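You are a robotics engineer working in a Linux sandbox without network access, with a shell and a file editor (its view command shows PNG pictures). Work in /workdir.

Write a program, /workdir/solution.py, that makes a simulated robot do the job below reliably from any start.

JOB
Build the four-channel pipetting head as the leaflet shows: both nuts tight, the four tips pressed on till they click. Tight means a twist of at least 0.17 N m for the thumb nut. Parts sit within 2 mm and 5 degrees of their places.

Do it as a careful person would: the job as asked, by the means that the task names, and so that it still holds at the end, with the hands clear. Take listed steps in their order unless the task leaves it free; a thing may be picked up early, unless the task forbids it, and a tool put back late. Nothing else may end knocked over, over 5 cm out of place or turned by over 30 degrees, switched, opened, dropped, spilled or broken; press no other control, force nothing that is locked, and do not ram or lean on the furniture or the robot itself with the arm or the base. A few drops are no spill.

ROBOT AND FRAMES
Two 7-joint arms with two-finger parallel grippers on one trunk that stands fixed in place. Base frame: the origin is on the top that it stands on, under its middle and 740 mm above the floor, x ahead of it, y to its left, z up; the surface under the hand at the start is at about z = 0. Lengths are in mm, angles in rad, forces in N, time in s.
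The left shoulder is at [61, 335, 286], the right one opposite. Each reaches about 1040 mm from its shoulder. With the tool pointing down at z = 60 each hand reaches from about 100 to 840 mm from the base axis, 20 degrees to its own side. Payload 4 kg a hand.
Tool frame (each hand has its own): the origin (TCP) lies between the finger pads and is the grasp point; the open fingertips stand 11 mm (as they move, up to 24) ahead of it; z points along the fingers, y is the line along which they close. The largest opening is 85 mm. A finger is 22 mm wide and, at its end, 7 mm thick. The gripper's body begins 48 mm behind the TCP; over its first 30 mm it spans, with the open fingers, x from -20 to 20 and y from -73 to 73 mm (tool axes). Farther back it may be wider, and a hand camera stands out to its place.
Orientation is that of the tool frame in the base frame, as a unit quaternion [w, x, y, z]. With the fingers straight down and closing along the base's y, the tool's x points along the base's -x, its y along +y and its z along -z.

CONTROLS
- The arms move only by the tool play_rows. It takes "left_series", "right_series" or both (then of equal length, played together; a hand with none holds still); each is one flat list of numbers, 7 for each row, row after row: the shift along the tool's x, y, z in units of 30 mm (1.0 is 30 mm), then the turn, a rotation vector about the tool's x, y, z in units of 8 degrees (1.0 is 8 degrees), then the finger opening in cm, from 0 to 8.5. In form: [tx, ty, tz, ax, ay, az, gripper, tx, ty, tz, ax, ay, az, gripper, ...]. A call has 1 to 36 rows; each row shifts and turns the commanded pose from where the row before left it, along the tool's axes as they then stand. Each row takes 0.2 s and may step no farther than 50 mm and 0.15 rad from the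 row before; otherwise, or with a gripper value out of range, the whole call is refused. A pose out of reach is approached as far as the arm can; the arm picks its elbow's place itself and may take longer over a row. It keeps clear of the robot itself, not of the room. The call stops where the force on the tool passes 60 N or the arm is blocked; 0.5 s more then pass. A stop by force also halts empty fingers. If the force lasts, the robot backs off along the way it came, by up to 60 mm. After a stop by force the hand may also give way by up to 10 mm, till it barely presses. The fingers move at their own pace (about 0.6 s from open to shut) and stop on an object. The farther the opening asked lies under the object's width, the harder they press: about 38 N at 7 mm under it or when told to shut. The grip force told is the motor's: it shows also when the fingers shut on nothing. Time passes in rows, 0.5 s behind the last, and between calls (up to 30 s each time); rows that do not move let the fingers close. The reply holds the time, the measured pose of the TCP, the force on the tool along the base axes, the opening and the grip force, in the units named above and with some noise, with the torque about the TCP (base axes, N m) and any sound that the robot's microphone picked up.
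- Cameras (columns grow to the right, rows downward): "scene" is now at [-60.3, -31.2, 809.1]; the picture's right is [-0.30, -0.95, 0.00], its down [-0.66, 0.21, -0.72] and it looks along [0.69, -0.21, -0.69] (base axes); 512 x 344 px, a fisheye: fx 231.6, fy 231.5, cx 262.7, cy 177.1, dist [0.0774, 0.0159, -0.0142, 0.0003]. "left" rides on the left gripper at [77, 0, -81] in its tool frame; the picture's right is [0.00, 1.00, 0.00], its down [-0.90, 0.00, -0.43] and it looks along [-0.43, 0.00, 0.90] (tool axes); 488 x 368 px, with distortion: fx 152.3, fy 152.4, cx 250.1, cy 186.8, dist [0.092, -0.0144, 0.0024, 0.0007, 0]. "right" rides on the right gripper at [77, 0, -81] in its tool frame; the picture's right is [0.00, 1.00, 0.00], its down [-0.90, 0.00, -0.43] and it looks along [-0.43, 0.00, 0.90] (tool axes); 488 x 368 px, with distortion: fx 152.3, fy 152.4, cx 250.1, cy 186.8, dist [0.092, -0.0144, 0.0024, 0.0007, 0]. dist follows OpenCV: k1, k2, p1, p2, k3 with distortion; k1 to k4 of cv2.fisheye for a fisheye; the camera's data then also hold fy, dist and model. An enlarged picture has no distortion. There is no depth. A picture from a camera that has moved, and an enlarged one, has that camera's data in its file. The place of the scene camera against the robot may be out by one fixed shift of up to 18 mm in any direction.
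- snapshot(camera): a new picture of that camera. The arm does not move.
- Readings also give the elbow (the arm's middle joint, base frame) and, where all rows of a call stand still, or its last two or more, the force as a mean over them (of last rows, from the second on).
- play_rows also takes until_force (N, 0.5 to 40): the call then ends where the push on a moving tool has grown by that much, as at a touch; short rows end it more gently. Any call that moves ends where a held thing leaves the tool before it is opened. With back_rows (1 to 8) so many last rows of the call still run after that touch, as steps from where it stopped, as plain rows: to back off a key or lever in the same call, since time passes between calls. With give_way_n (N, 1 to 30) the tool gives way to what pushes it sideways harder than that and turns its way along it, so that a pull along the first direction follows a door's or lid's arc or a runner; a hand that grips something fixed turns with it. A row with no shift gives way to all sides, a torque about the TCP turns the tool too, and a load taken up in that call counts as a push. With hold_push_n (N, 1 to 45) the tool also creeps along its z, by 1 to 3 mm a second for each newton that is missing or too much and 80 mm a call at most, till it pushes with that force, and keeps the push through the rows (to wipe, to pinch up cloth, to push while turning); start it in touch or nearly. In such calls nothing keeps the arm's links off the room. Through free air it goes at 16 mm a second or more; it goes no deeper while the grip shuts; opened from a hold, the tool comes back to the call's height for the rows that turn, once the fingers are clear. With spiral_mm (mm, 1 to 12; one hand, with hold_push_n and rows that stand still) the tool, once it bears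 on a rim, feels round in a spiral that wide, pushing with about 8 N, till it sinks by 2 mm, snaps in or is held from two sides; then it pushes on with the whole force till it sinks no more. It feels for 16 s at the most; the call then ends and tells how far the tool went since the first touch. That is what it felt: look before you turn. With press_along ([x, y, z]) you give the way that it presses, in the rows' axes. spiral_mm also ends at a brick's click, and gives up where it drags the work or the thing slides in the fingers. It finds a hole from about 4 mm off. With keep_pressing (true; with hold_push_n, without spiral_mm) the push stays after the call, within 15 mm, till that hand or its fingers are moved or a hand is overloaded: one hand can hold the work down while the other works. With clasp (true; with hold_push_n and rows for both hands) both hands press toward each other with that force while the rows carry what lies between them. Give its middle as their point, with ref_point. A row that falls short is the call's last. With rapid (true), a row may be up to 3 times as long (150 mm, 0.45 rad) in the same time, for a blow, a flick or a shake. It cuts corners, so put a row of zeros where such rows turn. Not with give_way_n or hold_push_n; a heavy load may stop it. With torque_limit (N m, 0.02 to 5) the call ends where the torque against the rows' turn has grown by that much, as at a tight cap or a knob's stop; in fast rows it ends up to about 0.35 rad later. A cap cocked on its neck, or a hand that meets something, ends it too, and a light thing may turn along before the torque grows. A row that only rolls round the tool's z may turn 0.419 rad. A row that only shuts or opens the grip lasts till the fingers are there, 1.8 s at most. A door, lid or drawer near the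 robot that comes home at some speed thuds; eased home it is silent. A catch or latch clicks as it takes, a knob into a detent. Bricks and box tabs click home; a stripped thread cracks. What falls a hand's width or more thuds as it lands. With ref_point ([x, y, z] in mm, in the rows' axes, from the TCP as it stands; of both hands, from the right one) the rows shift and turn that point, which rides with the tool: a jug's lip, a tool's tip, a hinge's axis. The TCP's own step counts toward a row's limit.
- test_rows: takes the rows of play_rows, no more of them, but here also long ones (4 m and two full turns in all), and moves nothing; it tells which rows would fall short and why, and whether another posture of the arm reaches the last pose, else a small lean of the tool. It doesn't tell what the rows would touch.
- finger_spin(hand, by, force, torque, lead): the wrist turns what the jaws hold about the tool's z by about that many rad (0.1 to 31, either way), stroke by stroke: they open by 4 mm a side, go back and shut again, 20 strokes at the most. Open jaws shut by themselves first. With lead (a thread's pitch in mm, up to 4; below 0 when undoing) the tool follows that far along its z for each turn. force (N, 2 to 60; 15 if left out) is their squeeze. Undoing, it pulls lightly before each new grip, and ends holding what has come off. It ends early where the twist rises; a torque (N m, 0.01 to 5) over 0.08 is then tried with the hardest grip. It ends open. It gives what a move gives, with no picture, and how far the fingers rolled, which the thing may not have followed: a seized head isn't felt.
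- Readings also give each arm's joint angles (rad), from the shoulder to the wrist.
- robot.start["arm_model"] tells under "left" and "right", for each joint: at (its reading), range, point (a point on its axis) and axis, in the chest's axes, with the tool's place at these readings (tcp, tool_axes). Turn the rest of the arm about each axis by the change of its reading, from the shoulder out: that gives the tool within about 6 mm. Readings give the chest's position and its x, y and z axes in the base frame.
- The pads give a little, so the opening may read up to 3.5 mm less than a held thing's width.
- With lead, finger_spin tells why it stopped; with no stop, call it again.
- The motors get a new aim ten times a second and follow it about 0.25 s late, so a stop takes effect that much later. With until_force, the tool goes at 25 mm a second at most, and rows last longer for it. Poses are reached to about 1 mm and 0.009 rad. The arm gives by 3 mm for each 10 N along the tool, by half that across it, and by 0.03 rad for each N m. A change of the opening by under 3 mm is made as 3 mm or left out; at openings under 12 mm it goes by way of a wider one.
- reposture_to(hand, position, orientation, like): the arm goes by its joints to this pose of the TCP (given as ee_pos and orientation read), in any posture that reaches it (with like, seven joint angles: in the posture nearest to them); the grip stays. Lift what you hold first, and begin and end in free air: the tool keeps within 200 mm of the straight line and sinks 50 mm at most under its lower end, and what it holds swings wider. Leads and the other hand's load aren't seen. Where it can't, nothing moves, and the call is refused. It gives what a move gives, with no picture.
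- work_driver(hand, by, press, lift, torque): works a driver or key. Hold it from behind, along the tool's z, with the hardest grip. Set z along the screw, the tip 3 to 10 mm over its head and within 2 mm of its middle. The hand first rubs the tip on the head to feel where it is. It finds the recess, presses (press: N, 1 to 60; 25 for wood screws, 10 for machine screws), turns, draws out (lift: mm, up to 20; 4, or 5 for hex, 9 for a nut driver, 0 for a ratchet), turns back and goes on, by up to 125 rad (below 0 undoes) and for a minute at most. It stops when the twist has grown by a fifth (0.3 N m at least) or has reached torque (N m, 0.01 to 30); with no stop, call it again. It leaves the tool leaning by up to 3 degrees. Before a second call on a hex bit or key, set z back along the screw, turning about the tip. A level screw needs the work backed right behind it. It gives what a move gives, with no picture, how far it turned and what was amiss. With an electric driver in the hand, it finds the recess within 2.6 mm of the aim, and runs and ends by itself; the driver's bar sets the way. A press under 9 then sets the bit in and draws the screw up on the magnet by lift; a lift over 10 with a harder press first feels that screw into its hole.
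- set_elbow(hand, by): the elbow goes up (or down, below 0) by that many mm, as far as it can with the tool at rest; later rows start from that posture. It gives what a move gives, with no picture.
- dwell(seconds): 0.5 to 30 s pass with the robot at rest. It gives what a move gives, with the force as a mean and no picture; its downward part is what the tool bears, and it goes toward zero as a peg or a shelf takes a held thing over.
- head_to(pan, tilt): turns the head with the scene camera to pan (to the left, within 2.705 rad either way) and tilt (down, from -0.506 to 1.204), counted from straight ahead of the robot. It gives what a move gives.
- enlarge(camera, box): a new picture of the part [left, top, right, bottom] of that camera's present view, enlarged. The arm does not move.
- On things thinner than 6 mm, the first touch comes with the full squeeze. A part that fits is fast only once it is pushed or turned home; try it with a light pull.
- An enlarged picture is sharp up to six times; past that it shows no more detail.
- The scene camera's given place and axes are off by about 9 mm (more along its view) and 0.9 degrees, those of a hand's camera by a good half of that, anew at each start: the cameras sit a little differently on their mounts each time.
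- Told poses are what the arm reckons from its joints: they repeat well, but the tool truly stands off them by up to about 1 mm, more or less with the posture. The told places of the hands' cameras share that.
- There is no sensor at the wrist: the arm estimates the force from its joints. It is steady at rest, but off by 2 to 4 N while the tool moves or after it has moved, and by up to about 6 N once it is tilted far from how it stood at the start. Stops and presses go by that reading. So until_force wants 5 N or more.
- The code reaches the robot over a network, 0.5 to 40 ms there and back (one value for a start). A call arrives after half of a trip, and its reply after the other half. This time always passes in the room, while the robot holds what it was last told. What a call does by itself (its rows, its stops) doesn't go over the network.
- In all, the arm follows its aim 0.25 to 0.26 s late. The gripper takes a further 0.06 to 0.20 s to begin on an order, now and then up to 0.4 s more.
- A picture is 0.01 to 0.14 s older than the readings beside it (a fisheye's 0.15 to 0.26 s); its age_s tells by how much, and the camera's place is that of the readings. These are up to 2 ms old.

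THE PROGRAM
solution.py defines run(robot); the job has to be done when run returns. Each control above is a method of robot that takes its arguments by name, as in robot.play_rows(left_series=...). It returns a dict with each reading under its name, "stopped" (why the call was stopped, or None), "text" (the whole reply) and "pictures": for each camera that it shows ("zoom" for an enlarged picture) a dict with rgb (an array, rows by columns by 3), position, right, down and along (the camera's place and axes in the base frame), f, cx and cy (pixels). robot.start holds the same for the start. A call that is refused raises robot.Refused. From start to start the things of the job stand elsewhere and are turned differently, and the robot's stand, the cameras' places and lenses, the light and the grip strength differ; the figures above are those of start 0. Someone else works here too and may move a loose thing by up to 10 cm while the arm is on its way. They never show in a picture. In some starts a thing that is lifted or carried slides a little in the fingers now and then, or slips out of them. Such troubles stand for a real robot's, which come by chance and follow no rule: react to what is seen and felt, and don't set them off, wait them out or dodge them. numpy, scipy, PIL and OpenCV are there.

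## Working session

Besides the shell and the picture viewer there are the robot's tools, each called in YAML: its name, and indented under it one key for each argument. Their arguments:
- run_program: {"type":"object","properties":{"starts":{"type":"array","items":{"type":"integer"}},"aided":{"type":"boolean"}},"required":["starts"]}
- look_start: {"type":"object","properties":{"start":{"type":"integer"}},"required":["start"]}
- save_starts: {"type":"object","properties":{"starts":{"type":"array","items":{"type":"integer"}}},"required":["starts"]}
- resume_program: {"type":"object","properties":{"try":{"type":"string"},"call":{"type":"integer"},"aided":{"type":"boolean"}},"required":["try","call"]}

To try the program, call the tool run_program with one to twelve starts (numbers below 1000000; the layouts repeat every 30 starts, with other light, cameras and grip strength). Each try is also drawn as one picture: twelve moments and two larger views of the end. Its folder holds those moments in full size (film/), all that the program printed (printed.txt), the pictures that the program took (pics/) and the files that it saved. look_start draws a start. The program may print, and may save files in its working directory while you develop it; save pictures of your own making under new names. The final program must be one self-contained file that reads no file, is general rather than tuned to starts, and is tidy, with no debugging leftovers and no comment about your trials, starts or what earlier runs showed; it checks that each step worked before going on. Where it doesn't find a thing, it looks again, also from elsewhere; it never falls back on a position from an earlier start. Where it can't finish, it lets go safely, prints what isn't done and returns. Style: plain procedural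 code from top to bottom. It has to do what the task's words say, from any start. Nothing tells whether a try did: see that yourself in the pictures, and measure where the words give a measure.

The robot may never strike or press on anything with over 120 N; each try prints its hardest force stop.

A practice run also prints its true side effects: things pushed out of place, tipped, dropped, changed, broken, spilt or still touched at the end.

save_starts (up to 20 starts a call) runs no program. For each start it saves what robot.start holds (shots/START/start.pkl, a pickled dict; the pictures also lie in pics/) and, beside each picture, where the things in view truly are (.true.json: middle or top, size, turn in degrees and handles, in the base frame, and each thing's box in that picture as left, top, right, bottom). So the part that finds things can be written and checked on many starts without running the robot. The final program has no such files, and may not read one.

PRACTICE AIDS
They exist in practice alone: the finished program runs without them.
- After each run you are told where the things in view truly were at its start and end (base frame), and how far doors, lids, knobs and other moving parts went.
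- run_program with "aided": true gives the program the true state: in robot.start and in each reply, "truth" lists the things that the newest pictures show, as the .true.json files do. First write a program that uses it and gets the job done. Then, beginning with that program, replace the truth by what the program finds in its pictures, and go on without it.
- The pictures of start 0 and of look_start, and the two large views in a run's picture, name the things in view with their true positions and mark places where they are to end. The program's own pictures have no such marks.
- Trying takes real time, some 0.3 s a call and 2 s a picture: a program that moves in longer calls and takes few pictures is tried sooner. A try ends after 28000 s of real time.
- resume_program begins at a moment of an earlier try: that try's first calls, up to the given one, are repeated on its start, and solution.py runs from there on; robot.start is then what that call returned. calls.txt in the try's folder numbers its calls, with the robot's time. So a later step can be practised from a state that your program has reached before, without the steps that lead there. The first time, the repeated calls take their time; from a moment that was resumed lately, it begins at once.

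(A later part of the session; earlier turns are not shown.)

run_program:
  starts: [190,197,200,201,203,204,212,224]

```text
start 190: the program ran to its end; ended at 1252 s after 617 calls; force stops 0; side effects: none; picture: runs/037_start190/film.png
truly, at the start (base frame, mm): piston middle [297.0, 206.0, 46.0], turned 101.0 degrees; seal ring middle [161.0, 64.0, 5.0], turned -86.0 degrees; cylinder middle [289.0, -464.0, 32.0], turned 60.0 degrees; piston middle [305.0, 165.0, 46.0], turned 101.0 degrees; seal ring middle [330.0, 15.0, 13.0], turned 46.0 degrees; cylinder middle [212.0, -143.0, 32.0], turned 57.0 degrees; piston middle [313.0, 124.0, 46.0], turned 101.0 degrees; seal ring middle [257.0, 48.0, 17.0], turned -76.0 degrees; cylinder middle [407.0, -430.0, 32.0], turned -53.0 degrees; piston middle [321.0, 82.0, 46.0], turned 101.0 degrees; seal ring middle [420.0, -131.0, 5.0], turned -171.0 degrees; cylinder middle [472.0, -162.0, 32.0], turned -122.0 degrees; guide plate middle [440.0, 118.0, 18.0], turned -70.0 degrees; clamp plate middle [497.0, 138.0, 18.0], turned -70.0 degrees; pipette tip middle [352.0, -279.0, 54.0], turned 85.0 degrees; pipette tip middle [349.0, -321.0, 54.0], turned 85.0 degrees
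truly, at the end (base frame, mm): piston middle [330.0, -135.0, 62.0], turned 101.0 degrees; seal ring middle [330.0, -81.0, 75.0], turned -154.0 degrees; cylinder middle [330.0, -108.0, 111.0], turned -98.0 degrees; piston middle [330.0, -54.0, 62.0], turned 102.0 degrees; seal ring middle [330.0, -135.0, 75.0], turned -8.0 degrees; cylinder middle [330.0, -81.0, 111.0], turned 55.0 degrees; piston middle [330.0, -81.0, 62.0], turned 101.0 degrees; seal ring middle [330.0, -108.0, 75.0], turned -53.0 degrees; cylinder middle [330.0, -135.0, 111.0], turned 2.0 degrees; piston middle [330.0, -108.0, 62.0], turned 101.0 degrees; seal ring middle [330.0, -54.0, 75.0], turned 166.0 degrees; cylinder middle [330.0, -54.0, 111.0], turned -78.0 degrees; guide plate middle [330.0, -95.0, 66.0], turned -90.0 degrees; clamp plate middle [330.0, -95.0, 124.0], turned -90.0 degrees; pipette tip middle [330.0, -135.0, 170.0], turned -56.0 degrees; pipette tip middle [330.0, -54.0, 170.0], turned 90.0 degrees
The pipetting head is built.

start 197: the program ran to its end; ended at 1342 s after 674 calls; force stops 0; side effects: none; picture: runs/037_start197/film.png
truly, at the start (base frame, mm): cylinder middle [216.0, -141.0, 32.0], turned 84.0 degrees; seal ring middle [336.0, -55.0, 5.0], turned -100.0 degrees; cylinder middle [634.0, -352.0, 32.0], turned 153.0 degrees; piston middle [179.0, 44.0, 46.0], turned 140.0 degrees; cylinder middle [600.0, -231.0, 32.0], turned 121.0 degrees; piston middle [212.0, 17.0, 46.0], turned 140.0 degrees; seal ring middle [307.0, 6.0, 5.0], turned 97.0 degrees; cylinder middle [294.0, -405.0, 8.0], turned 146.0 degrees; guide plate middle [269.0, 138.0, 18.0], turned -55.0 degrees; clamp plate middle [318.0, 173.0, 18.0],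 turned -55.0 degrees; pipette tip middle [330.0, -292.0, 54.0], turned 146.0 degrees; pipette tip middle [365.0, -315.0, 54.0], turned 146.0 degrees; pipette tip middle [400.0, -338.0, 54.0], turned 146.0 degrees; pipette tip middle [435.0, -362.0, 54.0], turned 146.0 degrees; thumb nut middle [112.0, -135.0, 7.0], turned 26.0 degrees; thumb nut middle [173.0, -233.0, 7.0], turned -113.0 degrees
truly, at the end (base frame, mm): seal ring middle [326.0, -143.0, 75.0], turned 14.0 degrees; cylinder middle [327.0, -142.0, 111.0], turned 152.0 degrees; seal ring middle [307.0, -124.0, 75.0], turned -44.0 degrees; cylinder middle [346.0, -162.0, 111.0], turned 108.0 degrees; seal ring middle [364.0, -181.0, 75.0], turned 19.0 degrees; cylinder middle [307.0, -124.0, 111.0], turned 78.0 degrees; seal ring middle [345.0, -162.0, 75.0], turned 97.0 degrees; cylinder middle [365.0, -181.0, 111.0], turned -60.0 degrees; guide plate middle [336.0, -152.0, 66.0], turned -45.0 degrees; clamp plate middle [336.0, -152.0, 124.0], turned -45.0 degrees; pipette tip middle [307.0, -124.0, 170.0], turned 138.0 degrees; pipette tip middle [365.0, -181.0, 170.0], turned 146.0 degrees; pipette tip middle [346.0, -161.0, 170.0], turned 146.0 degrees; pipette tip middle [327.0, -142.0, 170.0], turned 146.0 degrees; thumb nut middle [391.0, -207.0, 134.0], turned -38.0 degrees; thumb nut middle [281.0, -97.0, 134.0], turned -154.0 degrees
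The pipetting head is built.

start 200: the program ran to its end; ended at 1261 s after 612 calls; force stops 0; side effects: none; picture: runs/037_start200/film.png
truly, at the start (base frame, mm): piston middle [310.0, 386.0, 46.0], turned 87.0 degrees; seal ring middle [357.0, 452.0, 5.0], turned -6.0 degrees; cylinder middle [125.0, -28.0, 32.0], turned 29.0 degrees; piston middle [308.0, 344.0, 46.0], turned 87.0 degrees; seal ring middle [201.0, 316.0, 5.0], turned 36.0 degrees; cylinder middle [178.0, -45.0, 32.0], turned 81.0 degrees; piston middle [306.0, 302.0, 46.0], turned 87.0 degrees; seal ring middle [407.0, 63.0, 5.0], turned 104.0 degrees; cylinder middle [384.0, -171.0, 32.0], turned -76.0 degrees; piston middle [304.0, 260.0, 46.0], turned 87.0 degrees; seal ring middle [246.0, 196.0, 5.0], turned 60.0 degrees; cylinder middle [127.0, -91.0, 32.0], turned -134.0 degrees; guide plate middle [408.0, 295.0, 18.0], turned -78.0 degrees; clamp plate middle [466.0, 307.0, 18.0], turned -78.0 degrees; pipette tip middle [317.0, -144.0, 54.0], turned 75.0 degrees; pipette tip middle [306.0, -184.0, 54.0], turned 75.0 degrees
truly, at the end (base frame, mm): piston middle [280.0, 96.0, 62.0], turned 79.0 degrees; seal ring middle [280.0, 69.0, 75.0], turned -17.0 degrees; cylinder middle [280.0, 41.0, 111.0], turned -5.0 degrees; piston middle [280.0, 14.0, 62.0], turned 88.0 degrees; seal ring middle [280.0, 15.0, 75.0], turned 126.0 degrees; cylinder middle [280.0, 68.0, 111.0], turned 55.0 degrees; piston middle [280.0, 42.0, 62.0], turned -68.0 degrees; seal ring middle [280.0, 96.0, 75.0], turned 104.0 degrees; cylinder middle [280.0, 95.0, 111.0], turned 171.0 degrees; piston middle [280.0, 68.0, 62.0], turned 100.0 degrees; seal ring middle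 [280.0, 42.0, 75.0], turned 58.0 degrees; cylinder middle [280.0, 14.0, 111.0], turned -135.0 degrees; guide plate middle [280.0, 55.0, 66.0], turned -90.0 degrees; clamp plate middle [280.0, 55.0, 124.0], turned -90.0 degrees; pipette tip middle [280.0, 95.0, 169.0], turned -56.0 degrees; pipette tip middle [281.0, 41.0, 170.0], turned 79.0 degrees
The pipetting head is built.

start 201: the program ran to its end; ended at 1437 s after 715 calls; force stops 0; side effects: none; picture: runs/037_start201/film.png
truly, at the start (base frame, mm): piston middle [362.0, 268.0, 46.0], turned 89.0 degrees; seal ring middle [293.0, 393.0, 5.0], turned 9.0 degrees; cylinder middle [241.0, -156.0, 32.0], turned 28.0 degrees; piston middle [361.0, 226.0, 46.0], turned 89.0 degrees; seal ring middle [429.0, 350.0, 5.0], turned 17.0 degrees; cylinder middle [485.0, -197.0, 8.0], turned 141.0 degrees; piston middle [361.0, 184.0, 46.0], turned 89.0 degrees; seal ring middle [252.0, 257.0, 5.0], turned 45.0 degrees; cylinder middle [393.0, -9.0, 32.0], turned -91.0 degrees; piston middle [360.0, 142.0, 46.0], turned 89.0 degrees; cylinder middle [201.0, -288.0, 32.0], turned -78.0 degrees; guide plate middle [481.0, 188.0, 18.0], turned -61.0 degrees; clamp plate middle [534.0, 216.0, 18.0], turned -61.0 degrees; pipette tip middle [427.0, -194.0, 54.0], turned 105.0 degrees; pipette tip middle [438.0, -234.0, 54.0], turned 105.0 degrees; pipette tip middle [449.0, -275.0, 54.0], turned 105.0 degrees
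truly, at the end (base frame, mm): piston middle [330.0, -59.0, 62.0], turned 87.0 degrees; seal ring middle [330.0, -32.0, 75.0], turned 86.0 degrees; cylinder middle [330.0, -31.0, 111.0], turned -40.0 degrees; piston middle [330.0, -4.0, 62.0], turned 90.0 degrees; seal ring middle [330.0, -4.0, 75.0], turned -62.0 degrees; cylinder middle [330.0, -85.0, 111.0], turned -161.0 degrees; piston middle [330.0, -32.0, 62.0], turned 78.0 degrees; seal ring middle [330.0, -86.0, 75.0], turned 172.0 degrees; cylinder middle [330.0, -4.0, 111.0], turned -1.0 degrees; piston middle [330.0, -86.0, 62.0], turned 90.0 degrees; seal ring middle [330.0, -58.0, 75.0], turned 157.0 degrees; cylinder middle [330.0, -58.0, 111.0], turned -79.0 degrees; guide plate middle [330.0, -45.0, 66.0], turned -90.0 degrees; clamp plate middle [330.0, -45.0, 124.0], turned -90.0 degrees; pipette tip middle [330.0, -85.0, 170.0], turned 102.0 degrees; pipette tip middle [330.0, -4.0, 170.0], turned 91.0 degrees
Trying again: the right hand did not get to [329.  -4. 180.] (stopped in row 13 (right hand): the held thing left the tool; the commanded pose is now the measured one).
The pipetting head is built.

start 203: the program ran to its end; ended at 1332 s after 655 calls; force stops 0; side effects: none; picture: runs/037_start203/film.png
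truly, at the start (base frame, mm): piston middle [262.0, 333.0, 46.0], turned 88.0 degrees; seal ring middle [129.0, -10.0, 5.0], turned -175.0 degrees; cylinder middle [259.0, 87.0, 40.0], turned -110.0 degrees; piston middle [261.0, 291.0, 46.0], turned 88.0 degrees; cylinder middle [91.0, -230.0, 32.0], turned 65.0 degrees; piston middle [259.0, 249.0, 46.0], turned 88.0 degrees; seal ring middle [182.0, 152.0, 5.0], turned -40.0 degrees; cylinder middle [287.0, -162.0, 32.0], turned -77.0 degrees; piston middle [257.0, 207.0, 46.0], turned 88.0 degrees; seal ring middle [115.0, 28.0, 5.0], turned -142.0 degrees; cylinder middle [140.0, -251.0, 44.0], turned -139.0 degrees; guide plate middle [354.0, 284.0, 18.0], turned -80.0 degrees; clamp plate middle [413.0, 294.0, 18.0], turned -80.0 degrees; pipette tip middle [220.0, -164.0, 54.0], turned 84.0 degrees; pipette tip middle [216.0, -205.0, 54.0], turned 84.0 degrees; pipette tip middle [211.0, -247.0, 54.0], turned 84.0 degrees
truly, at the end (base frame, mm): piston middle [230.0, -36.0, 62.0], turned 101.0 degrees; seal ring middle [230.0, 19.0, 75.0], turned 139.0 degrees; cylinder middle [230.0, -36.0, 111.0], turned 172.0 degrees; piston middle [230.0, -8.0, 62.0], turned 88.0 degrees; seal ring middle [230.0, 46.0, 75.0], turned 28.0 degrees; cylinder middle [230.0, 18.0, 111.0], turned -58.0 degrees; piston middle [230.0, 46.0, 62.0], turned 66.0 degrees; seal ring middle [230.0, -8.0, 75.0], turned -41.0 degrees; cylinder middle [230.0, -9.0, 111.0], turned -35.0 degrees; piston middle [230.0, 18.0, 62.0], turned 67.0 degrees; seal ring middle [230.0, -35.0, 75.0], turned -132.0 degrees; cylinder middle [230.0, 45.0, 111.0], turned 114.0 degrees; guide plate middle [230.0, 5.0, 66.0], turned -90.0 degrees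; clamp plate middle [230.0, 5.0, 124.0], turned -90.0 degrees; pipette tip middle [230.0, 45.0, 170.0], turned 79.0 degrees; pipette tip middle [230.0, -36.0, 170.0], turned 79.0 degrees
Trying again: the fingers did not get round the thumb nut.
The pipetting head is built.

start 204: the program ran to its end; ended at 453 s after 301 calls; force stops 0; side effects: none; picture: runs/037_start204/film.png
truly, at the start (base frame, mm): piston middle [292.0, 191.0, 46.0], turned 85.0 degrees; seal ring middle [420.0, -7.0, 5.0], turned -169.0 degrees; cylinder middle [268.0, -219.0, 32.0], turned 85.0 degrees; piston middle [288.0, 149.0, 46.0], turned 85.0 degrees; seal ring middle [212.0, -4.0, 5.0], turned 163.0 degrees; cylinder middle [492.0, -309.0, 32.0], turned 38.0 degrees; piston middle [285.0, 107.0, 46.0], turned 85.0 degrees; seal ring middle [449.0, -185.0, 5.0], turned -71.0 degrees; cylinder middle [161.0, -254.0, 32.0], turned -101.0 degrees; piston middle [282.0, 65.0, 46.0], turned 85.0 degrees; seal ring middle [194.0, -85.0, 5.0], turned -93.0 degrees; cylinder middle [234.0, -291.0, 32.0], turned -61.0 degrees; guide plate middle [461.0, 112.0, 18.0], turned -55.0 degrees; clamp plate middle [510.0, 146.0, 18.0], turned -55.0 degrees; pipette tip middle [447.0, -314.0, 54.0], turned 56.0 degrees; pipette tip middle [424.0, -349.0, 54.0], turned 56.0 degrees
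truly, at the end (base frame, mm): piston middle [330.0, -159.0, 62.0], turned 90.0 degrees; seal ring middle [420.0, -7.0, 5.0], turned -169.0 degrees; cylinder middle [268.0, -219.0, 32.0], turned 85.0 degrees; piston middle [330.0, -104.0, 62.0], turned 90.0 degrees; seal ring middle [212.0, -4.0, 5.0], turned 163.0 degrees; cylinder middle [490.0, -309.0, 32.0], turned 41.0 degrees; piston middle [330.0, -131.0, 62.0], turned 101.0 degrees; seal ring middle [449.0, -185.0, 5.0], turned -71.0 degrees; cylinder middle [161.0, -254.0, 32.0], turned -101.0 degrees; piston middle [330.0, -185.0, 62.0], turned 90.0 degrees; seal ring middle [194.0, -85.0, 5.0], turned -93.0 degrees; cylinder middle [234.0, -291.0, 32.0], turned -61.0 degrees; guide plate middle [506.0, -284.0, 15.0], turned -98.0 degrees; clamp plate middle [510.0, 146.0, 18.0], turned -55.0 degrees; pipette tip middle [447.0, -314.0, 54.0], turned 56.0 degrees; pipette tip middle [424.0, -349.0, 54.0], turned 56.0 degrees
Trying again: the guide plate does not go in.
Trying again: the guide plate cannot be put there as it is held.
Trying again: the guide plate cannot be put there as it is held.
Trying again: the guide plate cannot be put there as it is held.
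Trying again: the guide plate cannot be put there as it is held.
Trying again: the guide plate cannot be put there as it is held.
Trying again: the guide plate cannot be put there as it is held.
Trying again: the guide plate cannot be put there as it is held.
Trying again: the guide plate cannot be put there as it is held.
Trying again: the guide plate cannot be put there as it is held.
Trying again: the guide plate cannot be put there as it is held.
Trying again: the guide plate cannot be put there as it is held.
Trying again: the guide plate cannot be put there as it is held.
Trying again: the guide plate cannot be put there as it is held.
Trying again: the guide plate cannot be put there as it is held.
Trying again: the guide plate cannot be put there as it is held.
Stopped: a guide plate could not be found. Not done: guide plate, seal ring, seal ring, seal ring, seal ring, cylinder, cylinder, cylinder, cylinder, clamp plate, thumb nut, thumb nut, tip, tip, tip, tip

start 212: the program ran to its end; ended at 1493 s after 778 calls; force stops 0; side effects: none; picture: runs/037_start212/film.png
truly, at the start (base frame, mm): piston middle [357.0, 180.0, 46.0], turned 92.0 degrees; seal ring middle [327.0, 106.0, 17.0], turned -141.0 degrees; cylinder middle [403.0, -427.0, 32.0], turned -92.0 degrees; piston middle [358.0, 138.0, 46.0], turned 92.0 degrees; seal ring middle [226.0, -119.0, 5.0], turned -1.0 degrees; cylinder middle [498.0, -273.0, 32.0], turned 45.0 degrees; piston middle [359.0, 96.0, 46.0], turned 92.0 degrees; seal ring middle [457.0, -217.0, 5.0], turned 121.0 degrees; cylinder middle [266.0, -184.0, 32.0], turned -82.0 degrees; piston middle [360.0, 54.0, 46.0], turned 92.0 degrees; cylinder middle [276.0, -513.0, 32.0], turned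 -102.0 degrees; guide plate middle [449.0, 88.0, 18.0], turned -97.0 degrees; clamp plate middle [509.0, 81.0, 18.0], turned -97.0 degrees; pipette tip middle [336.0, -324.0, 54.0], turned 92.0 degrees; pipette tip middle [337.0, -366.0, 54.0], turned 92.0 degrees; pipette tip middle [338.0, -408.0, 54.0], turned 92.0 degrees
truly, at the end (base frame, mm): piston middle [330.0, -105.0, 62.0], turned 102.0 degrees; seal ring middle [330.0, -104.0, 75.0], turned -73.0 degrees; cylinder middle [330.0, -104.0, 111.0], turned -1.0 degrees; piston middle [330.0, -132.0, 62.0], turned 101.0 degrees; seal ring middle [330.0, -158.0, 75.0], turned -35.0 degrees; cylinder middle [330.0, -158.0, 111.0], turned 87.0 degrees; piston middle [330.0, -158.0, 62.0], turned 90.0 degrees; seal ring middle [330.0, -131.0, 75.0], turned 122.0 degrees; cylinder middle [330.0, -132.0, 111.0], turned -4.0 degrees; piston middle [330.0, -185.0, 62.0], turned 91.0 degrees; seal ring middle [330.0, -186.0, 75.0], turned 59.0 degrees; cylinder middle [330.0, -186.0, 111.0], turned 11.0 degrees; guide plate middle [330.0, -145.0, 66.0], turned -90.0 degrees; clamp plate middle [330.0, -145.0, 124.0], turned -90.0 degrees; pipette tip middle [330.0, -186.0, 170.0], turned 24.0 degrees; pipette tip middle [330.0, -158.0, 170.0], turned 94.0 degrees
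Trying again: the right hand did not get to [449.  89.  61.] (stopped in row 5 (right hand): the held thing left the tool; the commanded pose is now the measured one).
Trying again: the seal ring cannot be put there as it is held.
Trying again: the right hand did not get to [ 330. -131.  197.] (stopped in row 13 (right hand): the held thing left the tool; the commanded pose is now the measured one).
Trying again: the fingers did not get round the thumb nut.
The pipetting head is built.

start 224: the program ran to its end; ended at 1244 s after 595 calls; force stops 0; side effects: none; picture: runs/037_start224/film.png
truly, at the start (base frame, mm): piston middle [240.0, 261.0, 46.0], turned 118.0 degrees; seal ring middle [210.0, -51.0, 5.0], turned 10.0 degrees; cylinder middle [361.0, 8.0, 32.0], turned 154.0 degrees; piston middle [260.0, 224.0, 46.0], turned 118.0 degrees; seal ring middle [228.0, 62.0, 5.0], turned 38.0 degrees; cylinder middle [399.0, -244.0, 32.0], turned 94.0 degrees; piston middle [280.0, 187.0, 46.0], turned 118.0 degrees; seal ring middle [440.0, -175.0, 5.0], turned 137.0 degrees; cylinder middle [351.0, -251.0, 32.0], turned 22.0 degrees; piston middle [300.0, 150.0, 46.0], turned 118.0 degrees; seal ring middle [224.0, 143.0, 17.0], turned -12.0 degrees; cylinder middle [175.0, -203.0, 32.0], turned -64.0 degrees; guide plate middle [429.0, 136.0, 18.0], turned -80.0 degrees; clamp plate middle [488.0, 146.0, 18.0], turned -80.0 degrees; pipette tip middle [259.0, -320.0, 54.0], turned 80.0 degrees; pipette tip middle [252.0, -361.0, 54.0], turned 80.0 degrees
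truly, at the end (base frame, mm): piston middle [280.0, -135.0, 62.0], turned 123.0 degrees; seal ring middle [280.0, -81.0, 75.0], turned 77.0 degrees; cylinder middle [280.0, -55.0, 111.0], turned 166.0 degrees; piston middle [280.0, -108.0, 62.0], turned 113.0 degrees; seal ring middle [280.0, -109.0, 75.0], turned 60.0 degrees; cylinder middle [280.0, -108.0, 111.0], turned -120.0 degrees; piston middle [280.0, -54.0, 62.0], turned 112.0 degrees; seal ring middle [280.0, -54.0, 75.0], turned 126.0 degrees; cylinder middle [280.0, -82.0, 111.0], turned -67.0 degrees; piston middle [280.0, -81.0, 62.0], turned 112.0 degrees; seal ring middle [280.0, -135.0, 75.0], turned 11.0 degrees; cylinder middle [280.0, -135.0, 111.0], turned -121.0 degrees; guide plate middle [280.0, -95.0, 66.0], turned -90.0 degrees; clamp plate middle [280.0, -95.0, 124.0], turned -90.0 degrees; pipette tip middle [280.0, -82.0, 170.0], turned -55.0 degrees; pipette tip middle [280.0, -55.0, 170.0], turned 81.0 degrees
The pipetting head is built.
```

```bash
cd /workdir && ls runs/037_start204 runs/037_start204/pics | head -150 && cat runs/037_start204/calls.txt | cut -c1-220 | sed -n 1,140p
```

```text
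runs/037_start204:
calls.txt
film
film.png
pics
printed.txt
solution.py

runs/037_start204/pics:
000_left.json
000_left.png
000_right.json
000_right.png
000_scene.json
000_scene.png
010_scene.json
010_scene.png
011_zoom.json
011_zoom.png
012_zoom.json
012_zoom.png
013_zoom.json
013_zoom.png
014_zoom.json
014_zoom.png
015_zoom.json
015_zoom.png
016_zoom.json
016_zoom.png
017_zoom.json
017_zoom.png
018_zoom.json
018_zoom.png
019_zoom.json
019_zoom.png
020_zoom.json
020_zoom.png
021_zoom.json
021_zoom.png
022_zoom.json
022_zoom.png
023_zoom.json
023_zoom.png
024_zoom.json
024_zoom.png
025_zoom.json
025_zoom.png
031_zoom.json
031_zoom.png
035_zoom.json
035_zoom.png
039_zoom.json
039_zoom.png
042_zoom.json
042_zoom.png
046_zoom.json
046_zoom.png
050_zoom.json
050_zoom.png
058_zoom.json
058_zoom.png
062_zoom.json
062_zoom.png
066_zoom.json
066_zoom.png
069_zoom.json
069_zoom.png
073_zoom.json
073_zoom.png
077_zoom.json
077_zoom.png
082_zoom.json
082_zoom.png
083_zoom.json
083_zoom.png
084_zoom.json
084_zoom.png
085_zoom.json
085_zoom.png
086_zoom.json
086_zoom.png
087_zoom.json
087_zoom.png
088_zoom.json
088_zoom.png
089_zoom.json
089_zoom.png
090_zoom.json
090_zoom.png
091_zoom.json
091_zoom.png
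092_zoom.json
092_zoom.png
093_zoom.json
093_zoom.png
094_zoom.json
094_zoom.png
095_zoom.json
095_zoom.png
096_zoom.json
096_zoom.png
104_zoom.json
104_zoom.png
109_zoom.json
109_zoom.png
120_zoom.json
120_zoom.png
126_zoom.json
126_zoom.png
131_zoom.json
131_zoom.png
134_zoom.json
134_zoom.png
145_zoom.json
145_zoom.png
151_zoom.json
151_zoom.png
155_zoom.json
155_zoom.png
158_zoom.json
158_zoom.png
169_zoom.json
169_zoom.png
175_zoom.json
175_zoom.png
179_zoom.json
179_zoom.png
182_zoom.json
182_zoom.png
193_zoom.json
193_zoom.png
199_zoom.json
199_zoom.png
203_zoom.json
203_zoom.png
206_zoom.json
206_zoom.png
217_zoom.json
217_zoom.png
225_zoom.json
225_zoom.png
239_zoom.json
239_zoom.png
242_zoom.json
242_zoom.png
248_zoom.json
248_zoom.png
262_zoom.json
262_zoom.png
276_zoom.json
1 1.1 s play_rows
2 8.7 s reposture_to
3 12.2 s play_rows
4 13.4 s play_rows
5 21.1 s reposture_to
6 24.8 s play_rows
7 25.9 s head_to
8 26.0 s snapshot
9 26.0 s enlarge
10 26.1 s enlarge
11 26.1 s enlarge
12 26.1 s enlarge
13 26.2 s enlarge
14 26.3 s enlarge
15 26.3 s enlarge
16 26.4 s enlarge
17 26.4 s enlarge
18 26.4 s enlarge
19 26.5 s enlarge
20 26.5 s enlarge
21 26.6 s enlarge
22 26.6 s enlarge
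23 26.7 s enlarge
24 33.6 s test_rows
25 41.4 s play_rows
26 43.1 s play_rows
27 43.1 s enlarge
28 43.2 s test_rows
29 48.5 s play_rows
30 48.6 s enlarge
31 48.6 s test_rows
32 54.0 s play_rows
33 54.0 s enlarge
34 54.0 s test_rows
35 56.4 s play_rows
36 56.4 s enlarge
37 56.5 s test_rows
38 61.8 s play_rows
39 61.8 s enlarge
40 61.9 s test_rows
41 67.2 s play_rows
42 67.2 s enlarge
43 67.8 s test_rows
44 73.7 s play_rows
45 76.0 s reposture_to
46 76.0 s test_rows
47 83.4 s play_rows
48 83.4 s enlarge
49 83.5 s test_rows
50 88.8 s play_rows
51 88.8 s enlarge
52 88.9 s test_rows
53 94.2 s play_rows
54 94.2 s enlarge
55 94.3 s test_rows
56 96.6 s play_rows
57 96.7 s enlarge
58 96.7 s test_rows
59 102.0 s play_rows
60 102.1 s enlarge
61 102.1 s test_rows
62 107.5 s play_rows
63 107.5 s enlarge
64 108.0 s test_rows
65 111.7 s play_rows
66 114.0 s reposture_to
67 114.0 s enlarge
68 114.1 s enlarge
69 114.1 s enlarge
70 114.2 s enlarge
71 114.2 s enlarge
72 114.2 s enlarge
73 114.3 s enlarge
74 114.3 s enlarge
75 114.4 s enlarge
76 114.4 s enlarge
77 114.5 s enlarge
78 114.5 s enlarge
79 114.5 s enlarge
80 114.6 s enlarge
81 114.6 s enlarge
82 144.7 s test_rows
83 144.8 s test_rows
84 152.1 s play_rows
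85 153.2 s play_rows
86 154.4 s play_rows
87 154.4 s enlarge
88 154.4 s test_rows
89 156.6 s play_rows
90 157.7 s play_rows
91 158.8 s play_rows
92 158.9 s enlarge
93 159.6 s test_rows
94 159.6 s test_rows
95 160.5 s play_rows
96 163.5 s play_rows
97 164.8 s play_rows
98 166.5 s play_rows
99 166.7 s test_rows
100 166.8 s test_rows
101 171.5 s play_rows
102 171.5 s enlarge
103 174.1 s play_rows
104 176.2 s play_rows
105 178.0 s play_rows
106 180.3 s play_rows
107 180.3 s enlarge
108 180.5 s test_rows
109 180.6 s test_rows
110 183.9 s play_rows
111 184.0 s enlarge
112 184.0 s test_rows
113 186.2 s play_rows
114 186.2 s enlarge
115 186.8 s test_rows
116 186.8 s test_rows
117 187.8 s play_rows
118 190.7 s play_rows
119 192.1 s play_rows
120 193.8 s play_rows
121 193.9 s test_rows
122 194.0 s test_rows
123 198.5 s play_rows
124 198.6 s enlarge
125 201.1 s play_rows
126 203.3 s play_rows
127 205.2 s play_rows
128 207.6 s play_rows
129 207.6 s enlarge
130 207.8 s test_rows
131 207.8 s test_rows
132 211.8 s play_rows
133 211.8 s enlarge
134 211.8 s test_rows
135 214.0 s play_rows
136 214.0 s enlarge
137 214.5 s test_rows
138 214.6 s test_rows
139 215.5 s play_rows
140 218.4 s play_rows
```

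View /workdir/runs/037_start204/film.png

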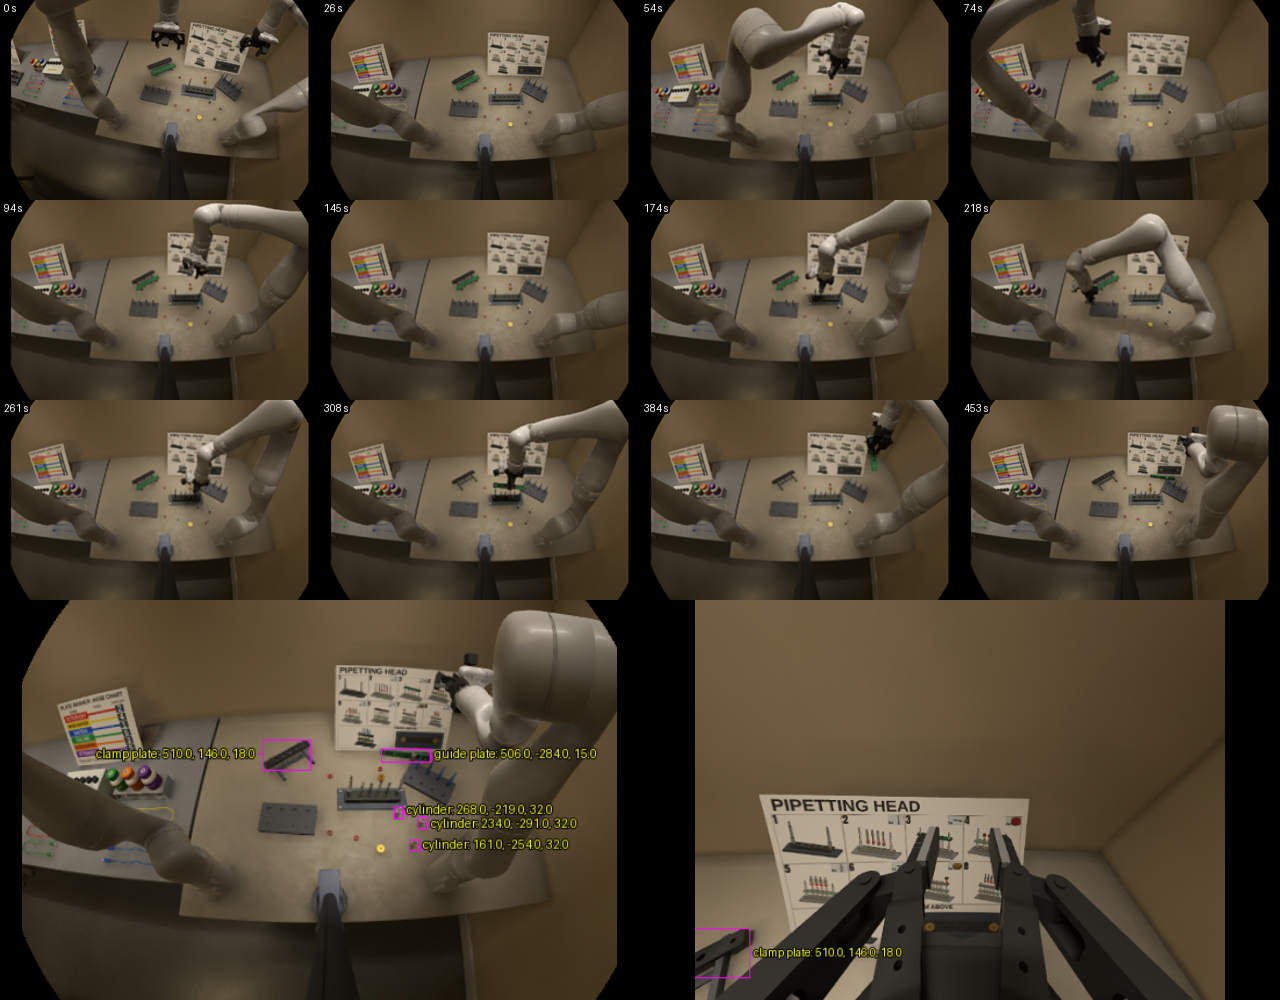

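```bash
cd /workdir && sed -n 185,301p runs/037_start204/calls.txt | cut -c1-200 | paste - - - | column -t -s $'\t'; ls runs/037_start204/pics/*.png | tail -22; cat runs/037_start204/printed.txt | head -5; wc -l src/*.py; ls dev
```

```text
runs/037_start204/pics/134_zoom.png
runs/037_start204/pics/145_zoom.png
runs/037_start204/pics/151_zoom.png
runs/037_start204/pics/155_zoom.png
runs/037_start204/pics/158_zoom.png
runs/037_start204/pics/169_zoom.png
runs/037_start204/pics/175_zoom.png
runs/037_start204/pics/179_zoom.png
runs/037_start204/pics/182_zoom.png
runs/037_start204/pics/193_zoom.png
runs/037_start204/pics/199_zoom.png
runs/037_start204/pics/203_zoom.png
runs/037_start204/pics/206_zoom.png
runs/037_start204/pics/217_zoom.png
runs/037_start204/pics/225_zoom.png
runs/037_start204/pics/239_zoom.png
runs/037_start204/pics/242_zoom.png
runs/037_start204/pics/248_zoom.png
runs/037_start204/pics/262_zoom.png
runs/037_start204/pics/276_zoom.png
runs/037_start204/pics/290_zoom.png
runs/037_start204/pics/293_zoom.png
Trying again: the guide plate does not go in.
Trying again: the guide plate cannot be put there as it is held.
Trying again: the guide plate cannot be put there as it is held.
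Trying again: the guide plate cannot be put there as it is held.
Trying again: the guide plate cannot be put there as it is held.
  228 src/a_head.py
  315 src/b_motion.py
  350 src/c_vision.py
  159 src/d_survey.py
  199 src/e_plan.py
  423 src/f_handle.py
  244 src/g_run.py
 1918 total
b.sh
cal_left.npy
cal_right.npy
calbase.py
dbg.py
e1.py
e10.py
e11.py
e12.py
e13.py
e14.py
e15.py
e16.py
e17.py
e18.py
e19.py
e2.py
e20.py
e21.py
e22.py
e23.py
e24.py
e25.py
e26.py
e27.py
e28.py
e29.py
e3.py
e30.py
e31.py
e4.py
e5.py
e6.py
e7.py
e8.py
e9.py
ed.py
eq.py
lg.sh
meas.py
mkres.py
mont.py
mos.py
off.py
ortho.py
sl.py
t1.py
t2.py
t3.py
t4.py
t5.py
t6.py
t7.py
t8.py
t9.py
tlib.py
undef.py
xlib.py
z_drop.py
z_log.py
z_res.py
z_smoke.py
z_state.py
z_tip.pybash: column: command not found
```

```bash
cd /workdir && grep -n "^def \|^class " solution.py
```

```text
99:class Trouble(Exception):
105:def frame(position=(0, 0, 0), turn=(0, 0, 0)):
112:def spin(angle):
116:def inverse(pose):
123:def apply(pose, points):
127:def shifted(pose, by):
133:def turn_of(pose):
137:def size_of(vectors):
141:def unit(vectors):
145:def heading(vector):
149:def toward(yaw):
153:def all_round(count):
158:def tilt_of(pose):
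162:def blend(start, end, share):
168:def height_of(kind):
172:def middle_of(kind, pose):
177:def rim_of(solid, shrink=1.0):
185:def lowest_point(kind, pose):
192:def has_fallen(kind, pose):
197:def right_way_up(kind, pose):
202:def add_thing(job, kind, pose, seen_by=None):
209:def lose(job, thing):
215:def doubt(job, thing):
221:def things_of(job, kind):
225:def loose(job, kind):
231:def arm_shape(hand, position, pointing):
240:def roll_of(hand, poses):
246:def tool_pose(hand, position, roll, pointing=-UP):
254:def strain(hand, poses):
265:def fingertip(opening):
270:def gripper_balls(opening):
285:def part_balls(kind, hold):
296:def arm_links(job, hand):
309:def gaps(things, poses, balls, most=30.0):
332:def room_at(things, points, most=30.0):
339:def measured(job, hand):
344:def series(job, hand, path):
353:def play(job, hand, path, rest=0, **options):
366:def steps(start, end, step):
373:def swing(hand, start, end, step=36.0, turn=0.11):
385:def move(job, hand, path, rest=0):
398:def feel_toward(job, hand, goal, force, step=3.0):
405:def set_fingers(job, hand, opening):
411:def other_hand(hand):
415:def load_of(job, hand):
421:def clearance(job, hand, poses):
431:def arch(job, hand, start, goal):
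451:def way_out(job, hand, pose):
459:def robot_agrees(job, hand, path):
468:def route(job, hand, goal, beyond=None):
488:def raise_elbow(job, hand):
497:def is_parked(job, hand):
501:def travel(job, hand, goal, rest=3):
508:def unwind(job, hand, goal):
517:def park(job, hand):
533:def raise_the_arms(job):
546:def make_view(rgb, camera, told, f, centre):
553:def told_pose(picture):
559:def camera_pose(job, view):
563:def project(job, view, points):
568:def point_seen(job, view, pixel, height):
575:def pixel_size(job, view, point):
579:def lens_matrix(f, fy, centre):
583:def look_at(job, camera, point, width):
603:def stitch(tiles):
619:def overview(job):
625:def note_table_colour(job, views):
632:def hide(job, view, thing):
649:def circle(centre, radius, gap, shade=0):
655:def segment(start, end, gap, shade=0):
662:def slab_outline(length, width, low, high, eye, gap, shade=0):
676:def section_of(kind):
684:def round_outline(kind, eye, gap):
705:def outline(kind, eye, gap):
725:def placed_outline(job, view, kind, pose, pixels=3.0):
737:def body_points(kind):
748:def edge_map(view):
757:def tint_map(job, view, kind):
766:def picture_map(job, view, name, blur):
782:def sample(job, view, name, blur, points):
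788:def scores(job, views, kind, pose, shifts=np.zeros((1, 3)), blur=1.0, balance=0.0):
804:def search(job, views, kind, poses, reach, count=1, axes=((1, 0, 0), (0, 1, 0)), pitch=None):
821:def nearest_edges(view, pixels, normals, shade, reach):
841:def fit(job, views, kind, pose, free, reaches=(5, 3, 2, 2), calibrate=False):
877:def twists(shifts=(), turns=()):
886:def best_first(entries):
890:def best_of(entries):
896:def find_flat(job, view, kind, centre, reach, height=0.0, free=SLIDE_AND_TURN):
905:def hide_known(job, view, things):
910:def find_surroundings(job, view):
929:def attitudes(kind, middle, leans):
941:def likely_poses(job, view, kind, poses, reach, count):
951:def support_under(job, point):
957:def resting(job, view, kind, pose, floor=None):
966:def is_unchanged(job, points):
971:def corners_in(job, view):
981:def likeliness(job, view, kind, pose):
988:def round_candidates(job, view, kind, points, floor=None):
1003:def missing(job):
1008:def is_free(job, kind, pose):
1015:def take_best(job, view, candidates, least):
1026:def find_missing(job, view, least):
1056:def hold_at(kind, lean, pad, height):
1061:def lean_of(hold):
1066:def holds(kind, cramped):
1090:def hardship(hand, poses, opening, things, moves=((0, 0),)):
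1103:def tool_poses(job, hand, kind, hold, goals, things):
1117:def seat_of(base, kind, place):
1121:def free_spots(job, kind, things):
1137:def standing_goals(kind, spots):
1148:def lying_goals(job, kind, spots, things):
1160:def is_barred(job, hand, pose):
1165:def plans_for(job, thing, goals, most_lean, cramped=False):
1181:def best_plan(job, thing, seat=None):
1194:def go_to_easiest(job, choices, rest=3):
1204:def hover_over(job, point, distance):
1220:def push_starts(job, thing, point, yaw):
1229:def pushes(job, thing):
1254:def span_of(kind):
1259:def silhouette(job, view, kind, pose):
1268:def edgewise_guesses(job, view, nut, floor):
1285:def guesses(job, view, thing):
1300:def hide_straight_edges(job, view):
1312:def credible(job, kind, score, pose):
1318:def best_fallen(job, views, kind, found):
1328:def locate(job, views, thing):
1356:def examine(job, thing, hand, hover):
1386:def settled(kind, hold):
1392:def is_gripping(job, hand, kind):
1396:def picture_of_held(job):
1404:def slid_hold(job, views, knocked):
1422:def check_hold(job, knocked):
1439:def withdraw(job, hand, kind):
1446:def grasp(job, thing, hand, pose):
1462:def pick_up(job, things, seat):
1489:def carry_over(job, goals, height, knocked=False):
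1504:def set_down(job, goals):
1519:def nudge(job, thing):
1533:def foot_height(job):
1537:def slide_in(job, seat):
1561:def press_till_click(job):
1570:def score_at(job, hand, kind, pose, reach):
1576:def mount(job, place):
1593:def wind_back(job, hand):
1599:def spin_nut(job, hand, angle, torque):
1607:def tighten(job, nut, place):
1629:def leaning_tips(job, hand):
1647:def ease_upright(job, hand, seat, pose):
1661:def line_up_the_tips(job):
1677:def begin(robot):
1693:def fit_camera(job, views, base):
1708:def calibrate(job, hand):
1724:def find_the_head(job):
1745:def unchanged_part(view, first):
1754:def strike_off(job, view):
1764:def look_on_the_head(job, kind, seat):
1778:def sweep(job, view, centre, least):
1789:def survey(job, kind=None, seat=None):
1811:def free_the_hands(job):
1829:def make_room(job, thing, planner):
1849:def free_up(job, thing):
1859:def fit_part(job, kind, place):
1887:def clear_the_hands(job):
1901:def run(robot):
```

```bash
cd /workdir && sed -n 185,301p runs/037_start204/calls.txt | cut -c1-200 | paste - - - -; sed -n 1,100p solution.py
```

```text
185 276.5 s play_rows	186 278.3 s play_rows	187 278.4 s test_rows	188 278.4 s test_rows
189 283.2 s play_rows	190 283.2 s enlarge	191 284.6 s play_rows	192 287.9 s play_rows
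193 289.7 s play_rows	194 289.7 s test_rows	195 289.8 s test_rows	196 291.3 s play_rows
197 291.3 s enlarge	198 292.7 s play_rows	199 295.9 s play_rows	200 297.6 s play_rows
201 299.0 s play_rows	202 301.4 s play_rows	203 302.7 s play_rows	204 304.0 s play_rows
205 306.3 s play_rows	206 307.6 s play_rows	207 307.7 s test_rows	208 307.7 s test_rows
209 309.3 s play_rows	210 309.3 s enlarge	211 309.4 s test_rows	212 311.4 s play_rows
213 311.4 s enlarge	214 311.6 s test_rows	215 313.6 s play_rows	216 313.6 s test_rows
217 313.7 s test_rows	218 316.8 s play_rows	219 316.9 s enlarge	220 318.3 s play_rows
221 321.4 s play_rows	222 323.1 s play_rows	223 324.4 s play_rows	224 327.9 s play_rows
225 329.6 s play_rows	226 330.9 s play_rows	227 334.2 s play_rows	228 335.9 s play_rows
229 336.0 s test_rows	230 336.0 s test_rows	231 337.6 s play_rows	232 337.6 s enlarge
233 339.0 s play_rows	234 341.5 s play_rows	235 342.8 s play_rows	236 344.2 s play_rows
237 345.9 s play_rows	238 346.8 s play_rows	239 348.1 s play_rows	240 349.9 s play_rows
241 350.8 s play_rows	242 350.8 s test_rows	243 350.9 s test_rows	244 352.4 s play_rows
245 352.5 s enlarge	246 353.9 s play_rows	247 356.5 s play_rows	248 357.8 s play_rows
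249 359.1 s play_rows	250 361.4 s play_rows	251 362.6 s play_rows	252 363.9 s play_rows
253 365.8 s play_rows	254 366.7 s play_rows	255 366.8 s test_rows	256 366.8 s test_rows
257 368.4 s play_rows	258 368.4 s enlarge	259 368.5 s test_rows	260 370.5 s play_rows
261 370.5 s enlarge	262 370.7 s test_rows	263 372.6 s play_rows	264 374.2 s play_rows
265 376.6 s play_rows	266 377.9 s play_rows	267 379.5 s play_rows	268 379.6 s test_rows
269 383.5 s play_rows	270 385.8 s reposture_to	271 387.3 s play_rows	272 388.9 s play_rows
273 390.5 s play_rows	274 392.0 s play_rows	275 393.6 s play_rows	276 395.2 s play_rows
277 396.8 s play_rows	278 398.3 s play_rows	279 399.9 s play_rows	280 401.5 s play_rows
281 403.1 s play_rows	282 404.6 s play_rows	283 406.2 s play_rows	284 407.8 s play_rows
285 409.4 s play_rows	286 417.2 s play_rows	287 424.9 s play_rows	288 432.6 s play_rows
289 440.4 s play_rows	290 442.6 s play_rows	291 443.7 s play_rows	292 444.8 s play_rows
293 446.0 s play_rows	294 447.5 s play_rows	295 448.4 s play_rows	296 449.6 s play_rows
297 450.7 s play_rows	298 451.8 s play_rows	299 453.4 s set_elbow	300 453.4 s test_rows
"""Builds the four-channel pipetting head.

The scene camera finds the things, each hand's camera is calibrated on the head's foot, and then every part is
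looked at from near by, gripped, checked in the hand, put in its place by feel and checked there.
Lengths are in mm, angles in rad, and poses are 4 x 4 matrices in the robot's base frame.
"""
from contextlib import suppress
from functools import lru_cache, reduce
from itertools import product
from types import SimpleNamespace

import cv2
import numpy as np
from scipy.spatial.transform import Rotation

HANDS = ("left", "right")
SIDE = {"left": 1, "right": -1}
UP = np.array([0.0, 0.0, 1.0])
AROUND = np.array(list(product((-1, 0, 1), (-1, 0, 1), (0,))))
SHOULDER = {hand: np.array([60.0, 330.0 * SIDE[hand], 286.0]) for hand in HANDS}
UPPER_ARM, FOREARM, WRIST_TO_TCP = 421.0, 314.0, 310.0

# The leaflet's steps: each kind of part, its places along the head's foot, the height at which it sits there and
# the height at which it enters its place.
CHANNELS = (-40.5, -13.5, 13.5, 40.5)
STUDS = (-78.0, 78.0)
PLACES = {"piston": CHANNELS, "guide": (0.0,), "ring": CHANNELS, "cylinder": CHANNELS, "clamp": (0.0,), "nut": STUDS,
          "tip": CHANNELS}
SEAT = {"piston": 20.0, "guide": 62.0, "ring": 70.0, "cylinder": 79.0, "clamp": 120.0, "nut": 128.0, "tip": 128.0}
MOUTH = {"piston": 30.0, "guide": 141.5, "ring": 103.0, "cylinder": 103.0, "clamp": 142.5, "nut": 141.5, "tip": 142.5}
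NAME = {"piston": "piston", "guide": "guide plate", "ring": "seal ring", "cylinder": "cylinder", "clamp": "clamp plate",
        "nut": "thumb nut", "tip": "tip"}
FALLS_BACK = {"ring": 0.55, "nut": 0.35}  # The squat parts, and a tilt from which they fall back onto their foot.
LYING_TILT = {"piston": 1.617, "tip": 1.62}
LEANS, SLIGHT_LEANS = (0.25, 0.6, 1.05, 2.1), (1.38, 1.8)  # Tilts of a long part that has fallen against something.
FIRST_TOUCH = {"nut": 5.3, "tip": 3.7}  # How far over their seats these stay till they are turned or pressed home.
THREAD_PITCH, NUT_TORQUE, LAST_TORQUE, WOUND_BACK = 1.0, 0.2, 0.28, 1.3
MOST_TILT = 0.03

# Where the pads may press on a part: its width there, the lowest and highest height, and heights to aim at.
GRIP = {"piston": (8.0, 22, 80, (66,)), "ring": (15.4, 0, 9, (4.5,)), "cylinder": (16.0, 0, 41, (30, 20)),
        "nut": (24.0, 4, 14, (9,)), "tip": (11.6, 12, 34, (25.5,)), "guide": (30.0, 0, 8, (4,)),
        "clamp": (30.0, 0, 8, (4,))}
SPARE, HOVER, MOST_LEAN = 10.0, 45.0, 0.55

# Round parts as (radius, height) outlines, from the foot outward, up and in again.
PROFILE = {
    "piston": [(0, 0), (7, 0), (7, 16), (4, 16), (4, 80.5), (2.6, 83), (0, 83)],
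    "ring": [(4.3, 0.8), (5, 0), (7.6, 0), (7.6, 9), (5, 9), (4.3, 8.2)],
    "cylinder": [(0, 32), (4.3, 32), (4.3, 1), (5.3, 0), (8, 0), (8, 41), (4.4, 41), (4.4, 55.5), (3, 63.3), (0, 63.3)],
    "nut": [(3, 0.9), (3.9, 0), (8, 0), (8, 4), (11.9, 4), (11.9, 14), (3.1, 14)],
    "tip": [(0, 16), (4.7, 16), (4.7, 0), (6.2, 0), (6.2, 16), (5.6, 16), (4.9, 42), (0.8, 84), (0, 84)],
}
PLATE_HOLES = {"guide": (5.6, 6.0), "clamp": (5.4, 3.8)}
RACK_PLACES = [(x, y) for x in (-63, -21, 21, 63) for y in (-25, 25)]
IN_RACK = {"piston": 4.0, "tip": 12.0}
ON_STAND = 14.0
TABLE_REACH = (560.0, 365.0)

# The room that things take, as rounded prisms: middle x and y, half length, half width, corner radius, foot, top.
SOLIDS = {
    "piston": [(0, 0, 0, 0, 7, 0, 16), (0, 0, 0, 0, 4, 16, 83)],
    "ring": [(0, 0, 0, 0, 7.6, 0, 9)],
    "cylinder": [(0, 0, 0, 0, 8, 0, 41), (0, 0, 0, 0, 4.4, 41, 63.3)],
    "nut": [(0, 0, 0, 0, 12, 0, 14)],
    "tip": [(0, 0, 0, 0, 6.2, 0, 16), (0, 0, 0, 0, 5.4, 16, 50), (0, 0, 0, 0, 3, 50, 84)],
    "guide": [(0, 0, 92, 15, 0, 0, 8)],
    "clamp": [(0, 0, 92, 15, 0, 0, 8)],
    "base": [(0, 0, 115, 40, 0, 0, 8), (0, 0, 92, 18, 0, 8, 30), *[(x, 0, 0, 0, 6.3, 30, 62) for x in STUDS],
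             *[(x, 0, 0, 0, 4.4, 62, 141.5) for x in STUDS]],
    "rack": [(0, 0, 90, 50, 0, 0, 12), *[(x, y, 0, 0, 3.5, 12, 24) for x, y in RACK_PLACES]],
    "stand": [(-60, 0, 5, 53, 0, 0, 14), (60, 0, 5, 53, 0, 0, 14), (0, 0, 60, 10, 0, 0, 6)],
    "leaflet": [(0, 148.5, 212, 150, 0, -120, 0)],
    "wall": [(0, 150, 700, 150, 0, 0, 900)],
    "table": [(0, 0, 1500, 1500, 0, -100, 0)],
    "robot": [(0, 0, 0, 0, 55, 0, 45), (0, 0, 0, 0, 30, 45, 330), (2, 0, 72, 22, 4, 105, 142),
              (60, 330, 0, 0, 52, 0, 345), (60, -330, 0, 0, 52, 0, 345)],
}
SUPPORTS = ("table", "base", "rack", "stand")
CLEAR_MATCH, FAINT_MATCH = 0.45, 0.3

# Colours against the table's: ranges of log(red / green), log(blue / green) and log(brightness).
SLATE = ((-0.25, 0.1), (0.06, 0.32), (-3, 0.15))
TINT = {
    "piston": [((-0.2, 0.25), (-0.3, 0.25), (-3, 3))],
    "cylinder": [((-0.15, 0.25), (-0.35, 0.06), (-1.3, 3)), ((-0.15, 0.2), (-0.3, 0.2), (-0.1, 3))],
    "ring": [((0.35, 3), (-0.5, 0.4), (-3, 3))],
    "nut": [((-0.25, 0.6), (-3, -0.33), (-3, 3)), ((-0.25, 0.2), (-3, 0.05), (0.4, 3))],
    "tip": [((-3, -0.18), (0.25, 3), (-3, 3))],
    "guide": [((-3, -0.3), (-3, 0.05), (-3, 3))],
    "clamp": [((-0.2, 0.15), (0.0, 0.32), (-3, -0.4))],
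    "base": [SLATE],
    "rack": [SLATE],
    "leaflet": [((-0.15, 0.1), (0.0, 0.2), (0.0, 3))],
    "wall": [((0.0, 0.3), (-0.4, -0.08), (-3, 0.1))],
}


class Trouble(Exception):
    """A step went wrong; the job may try it again."""
```

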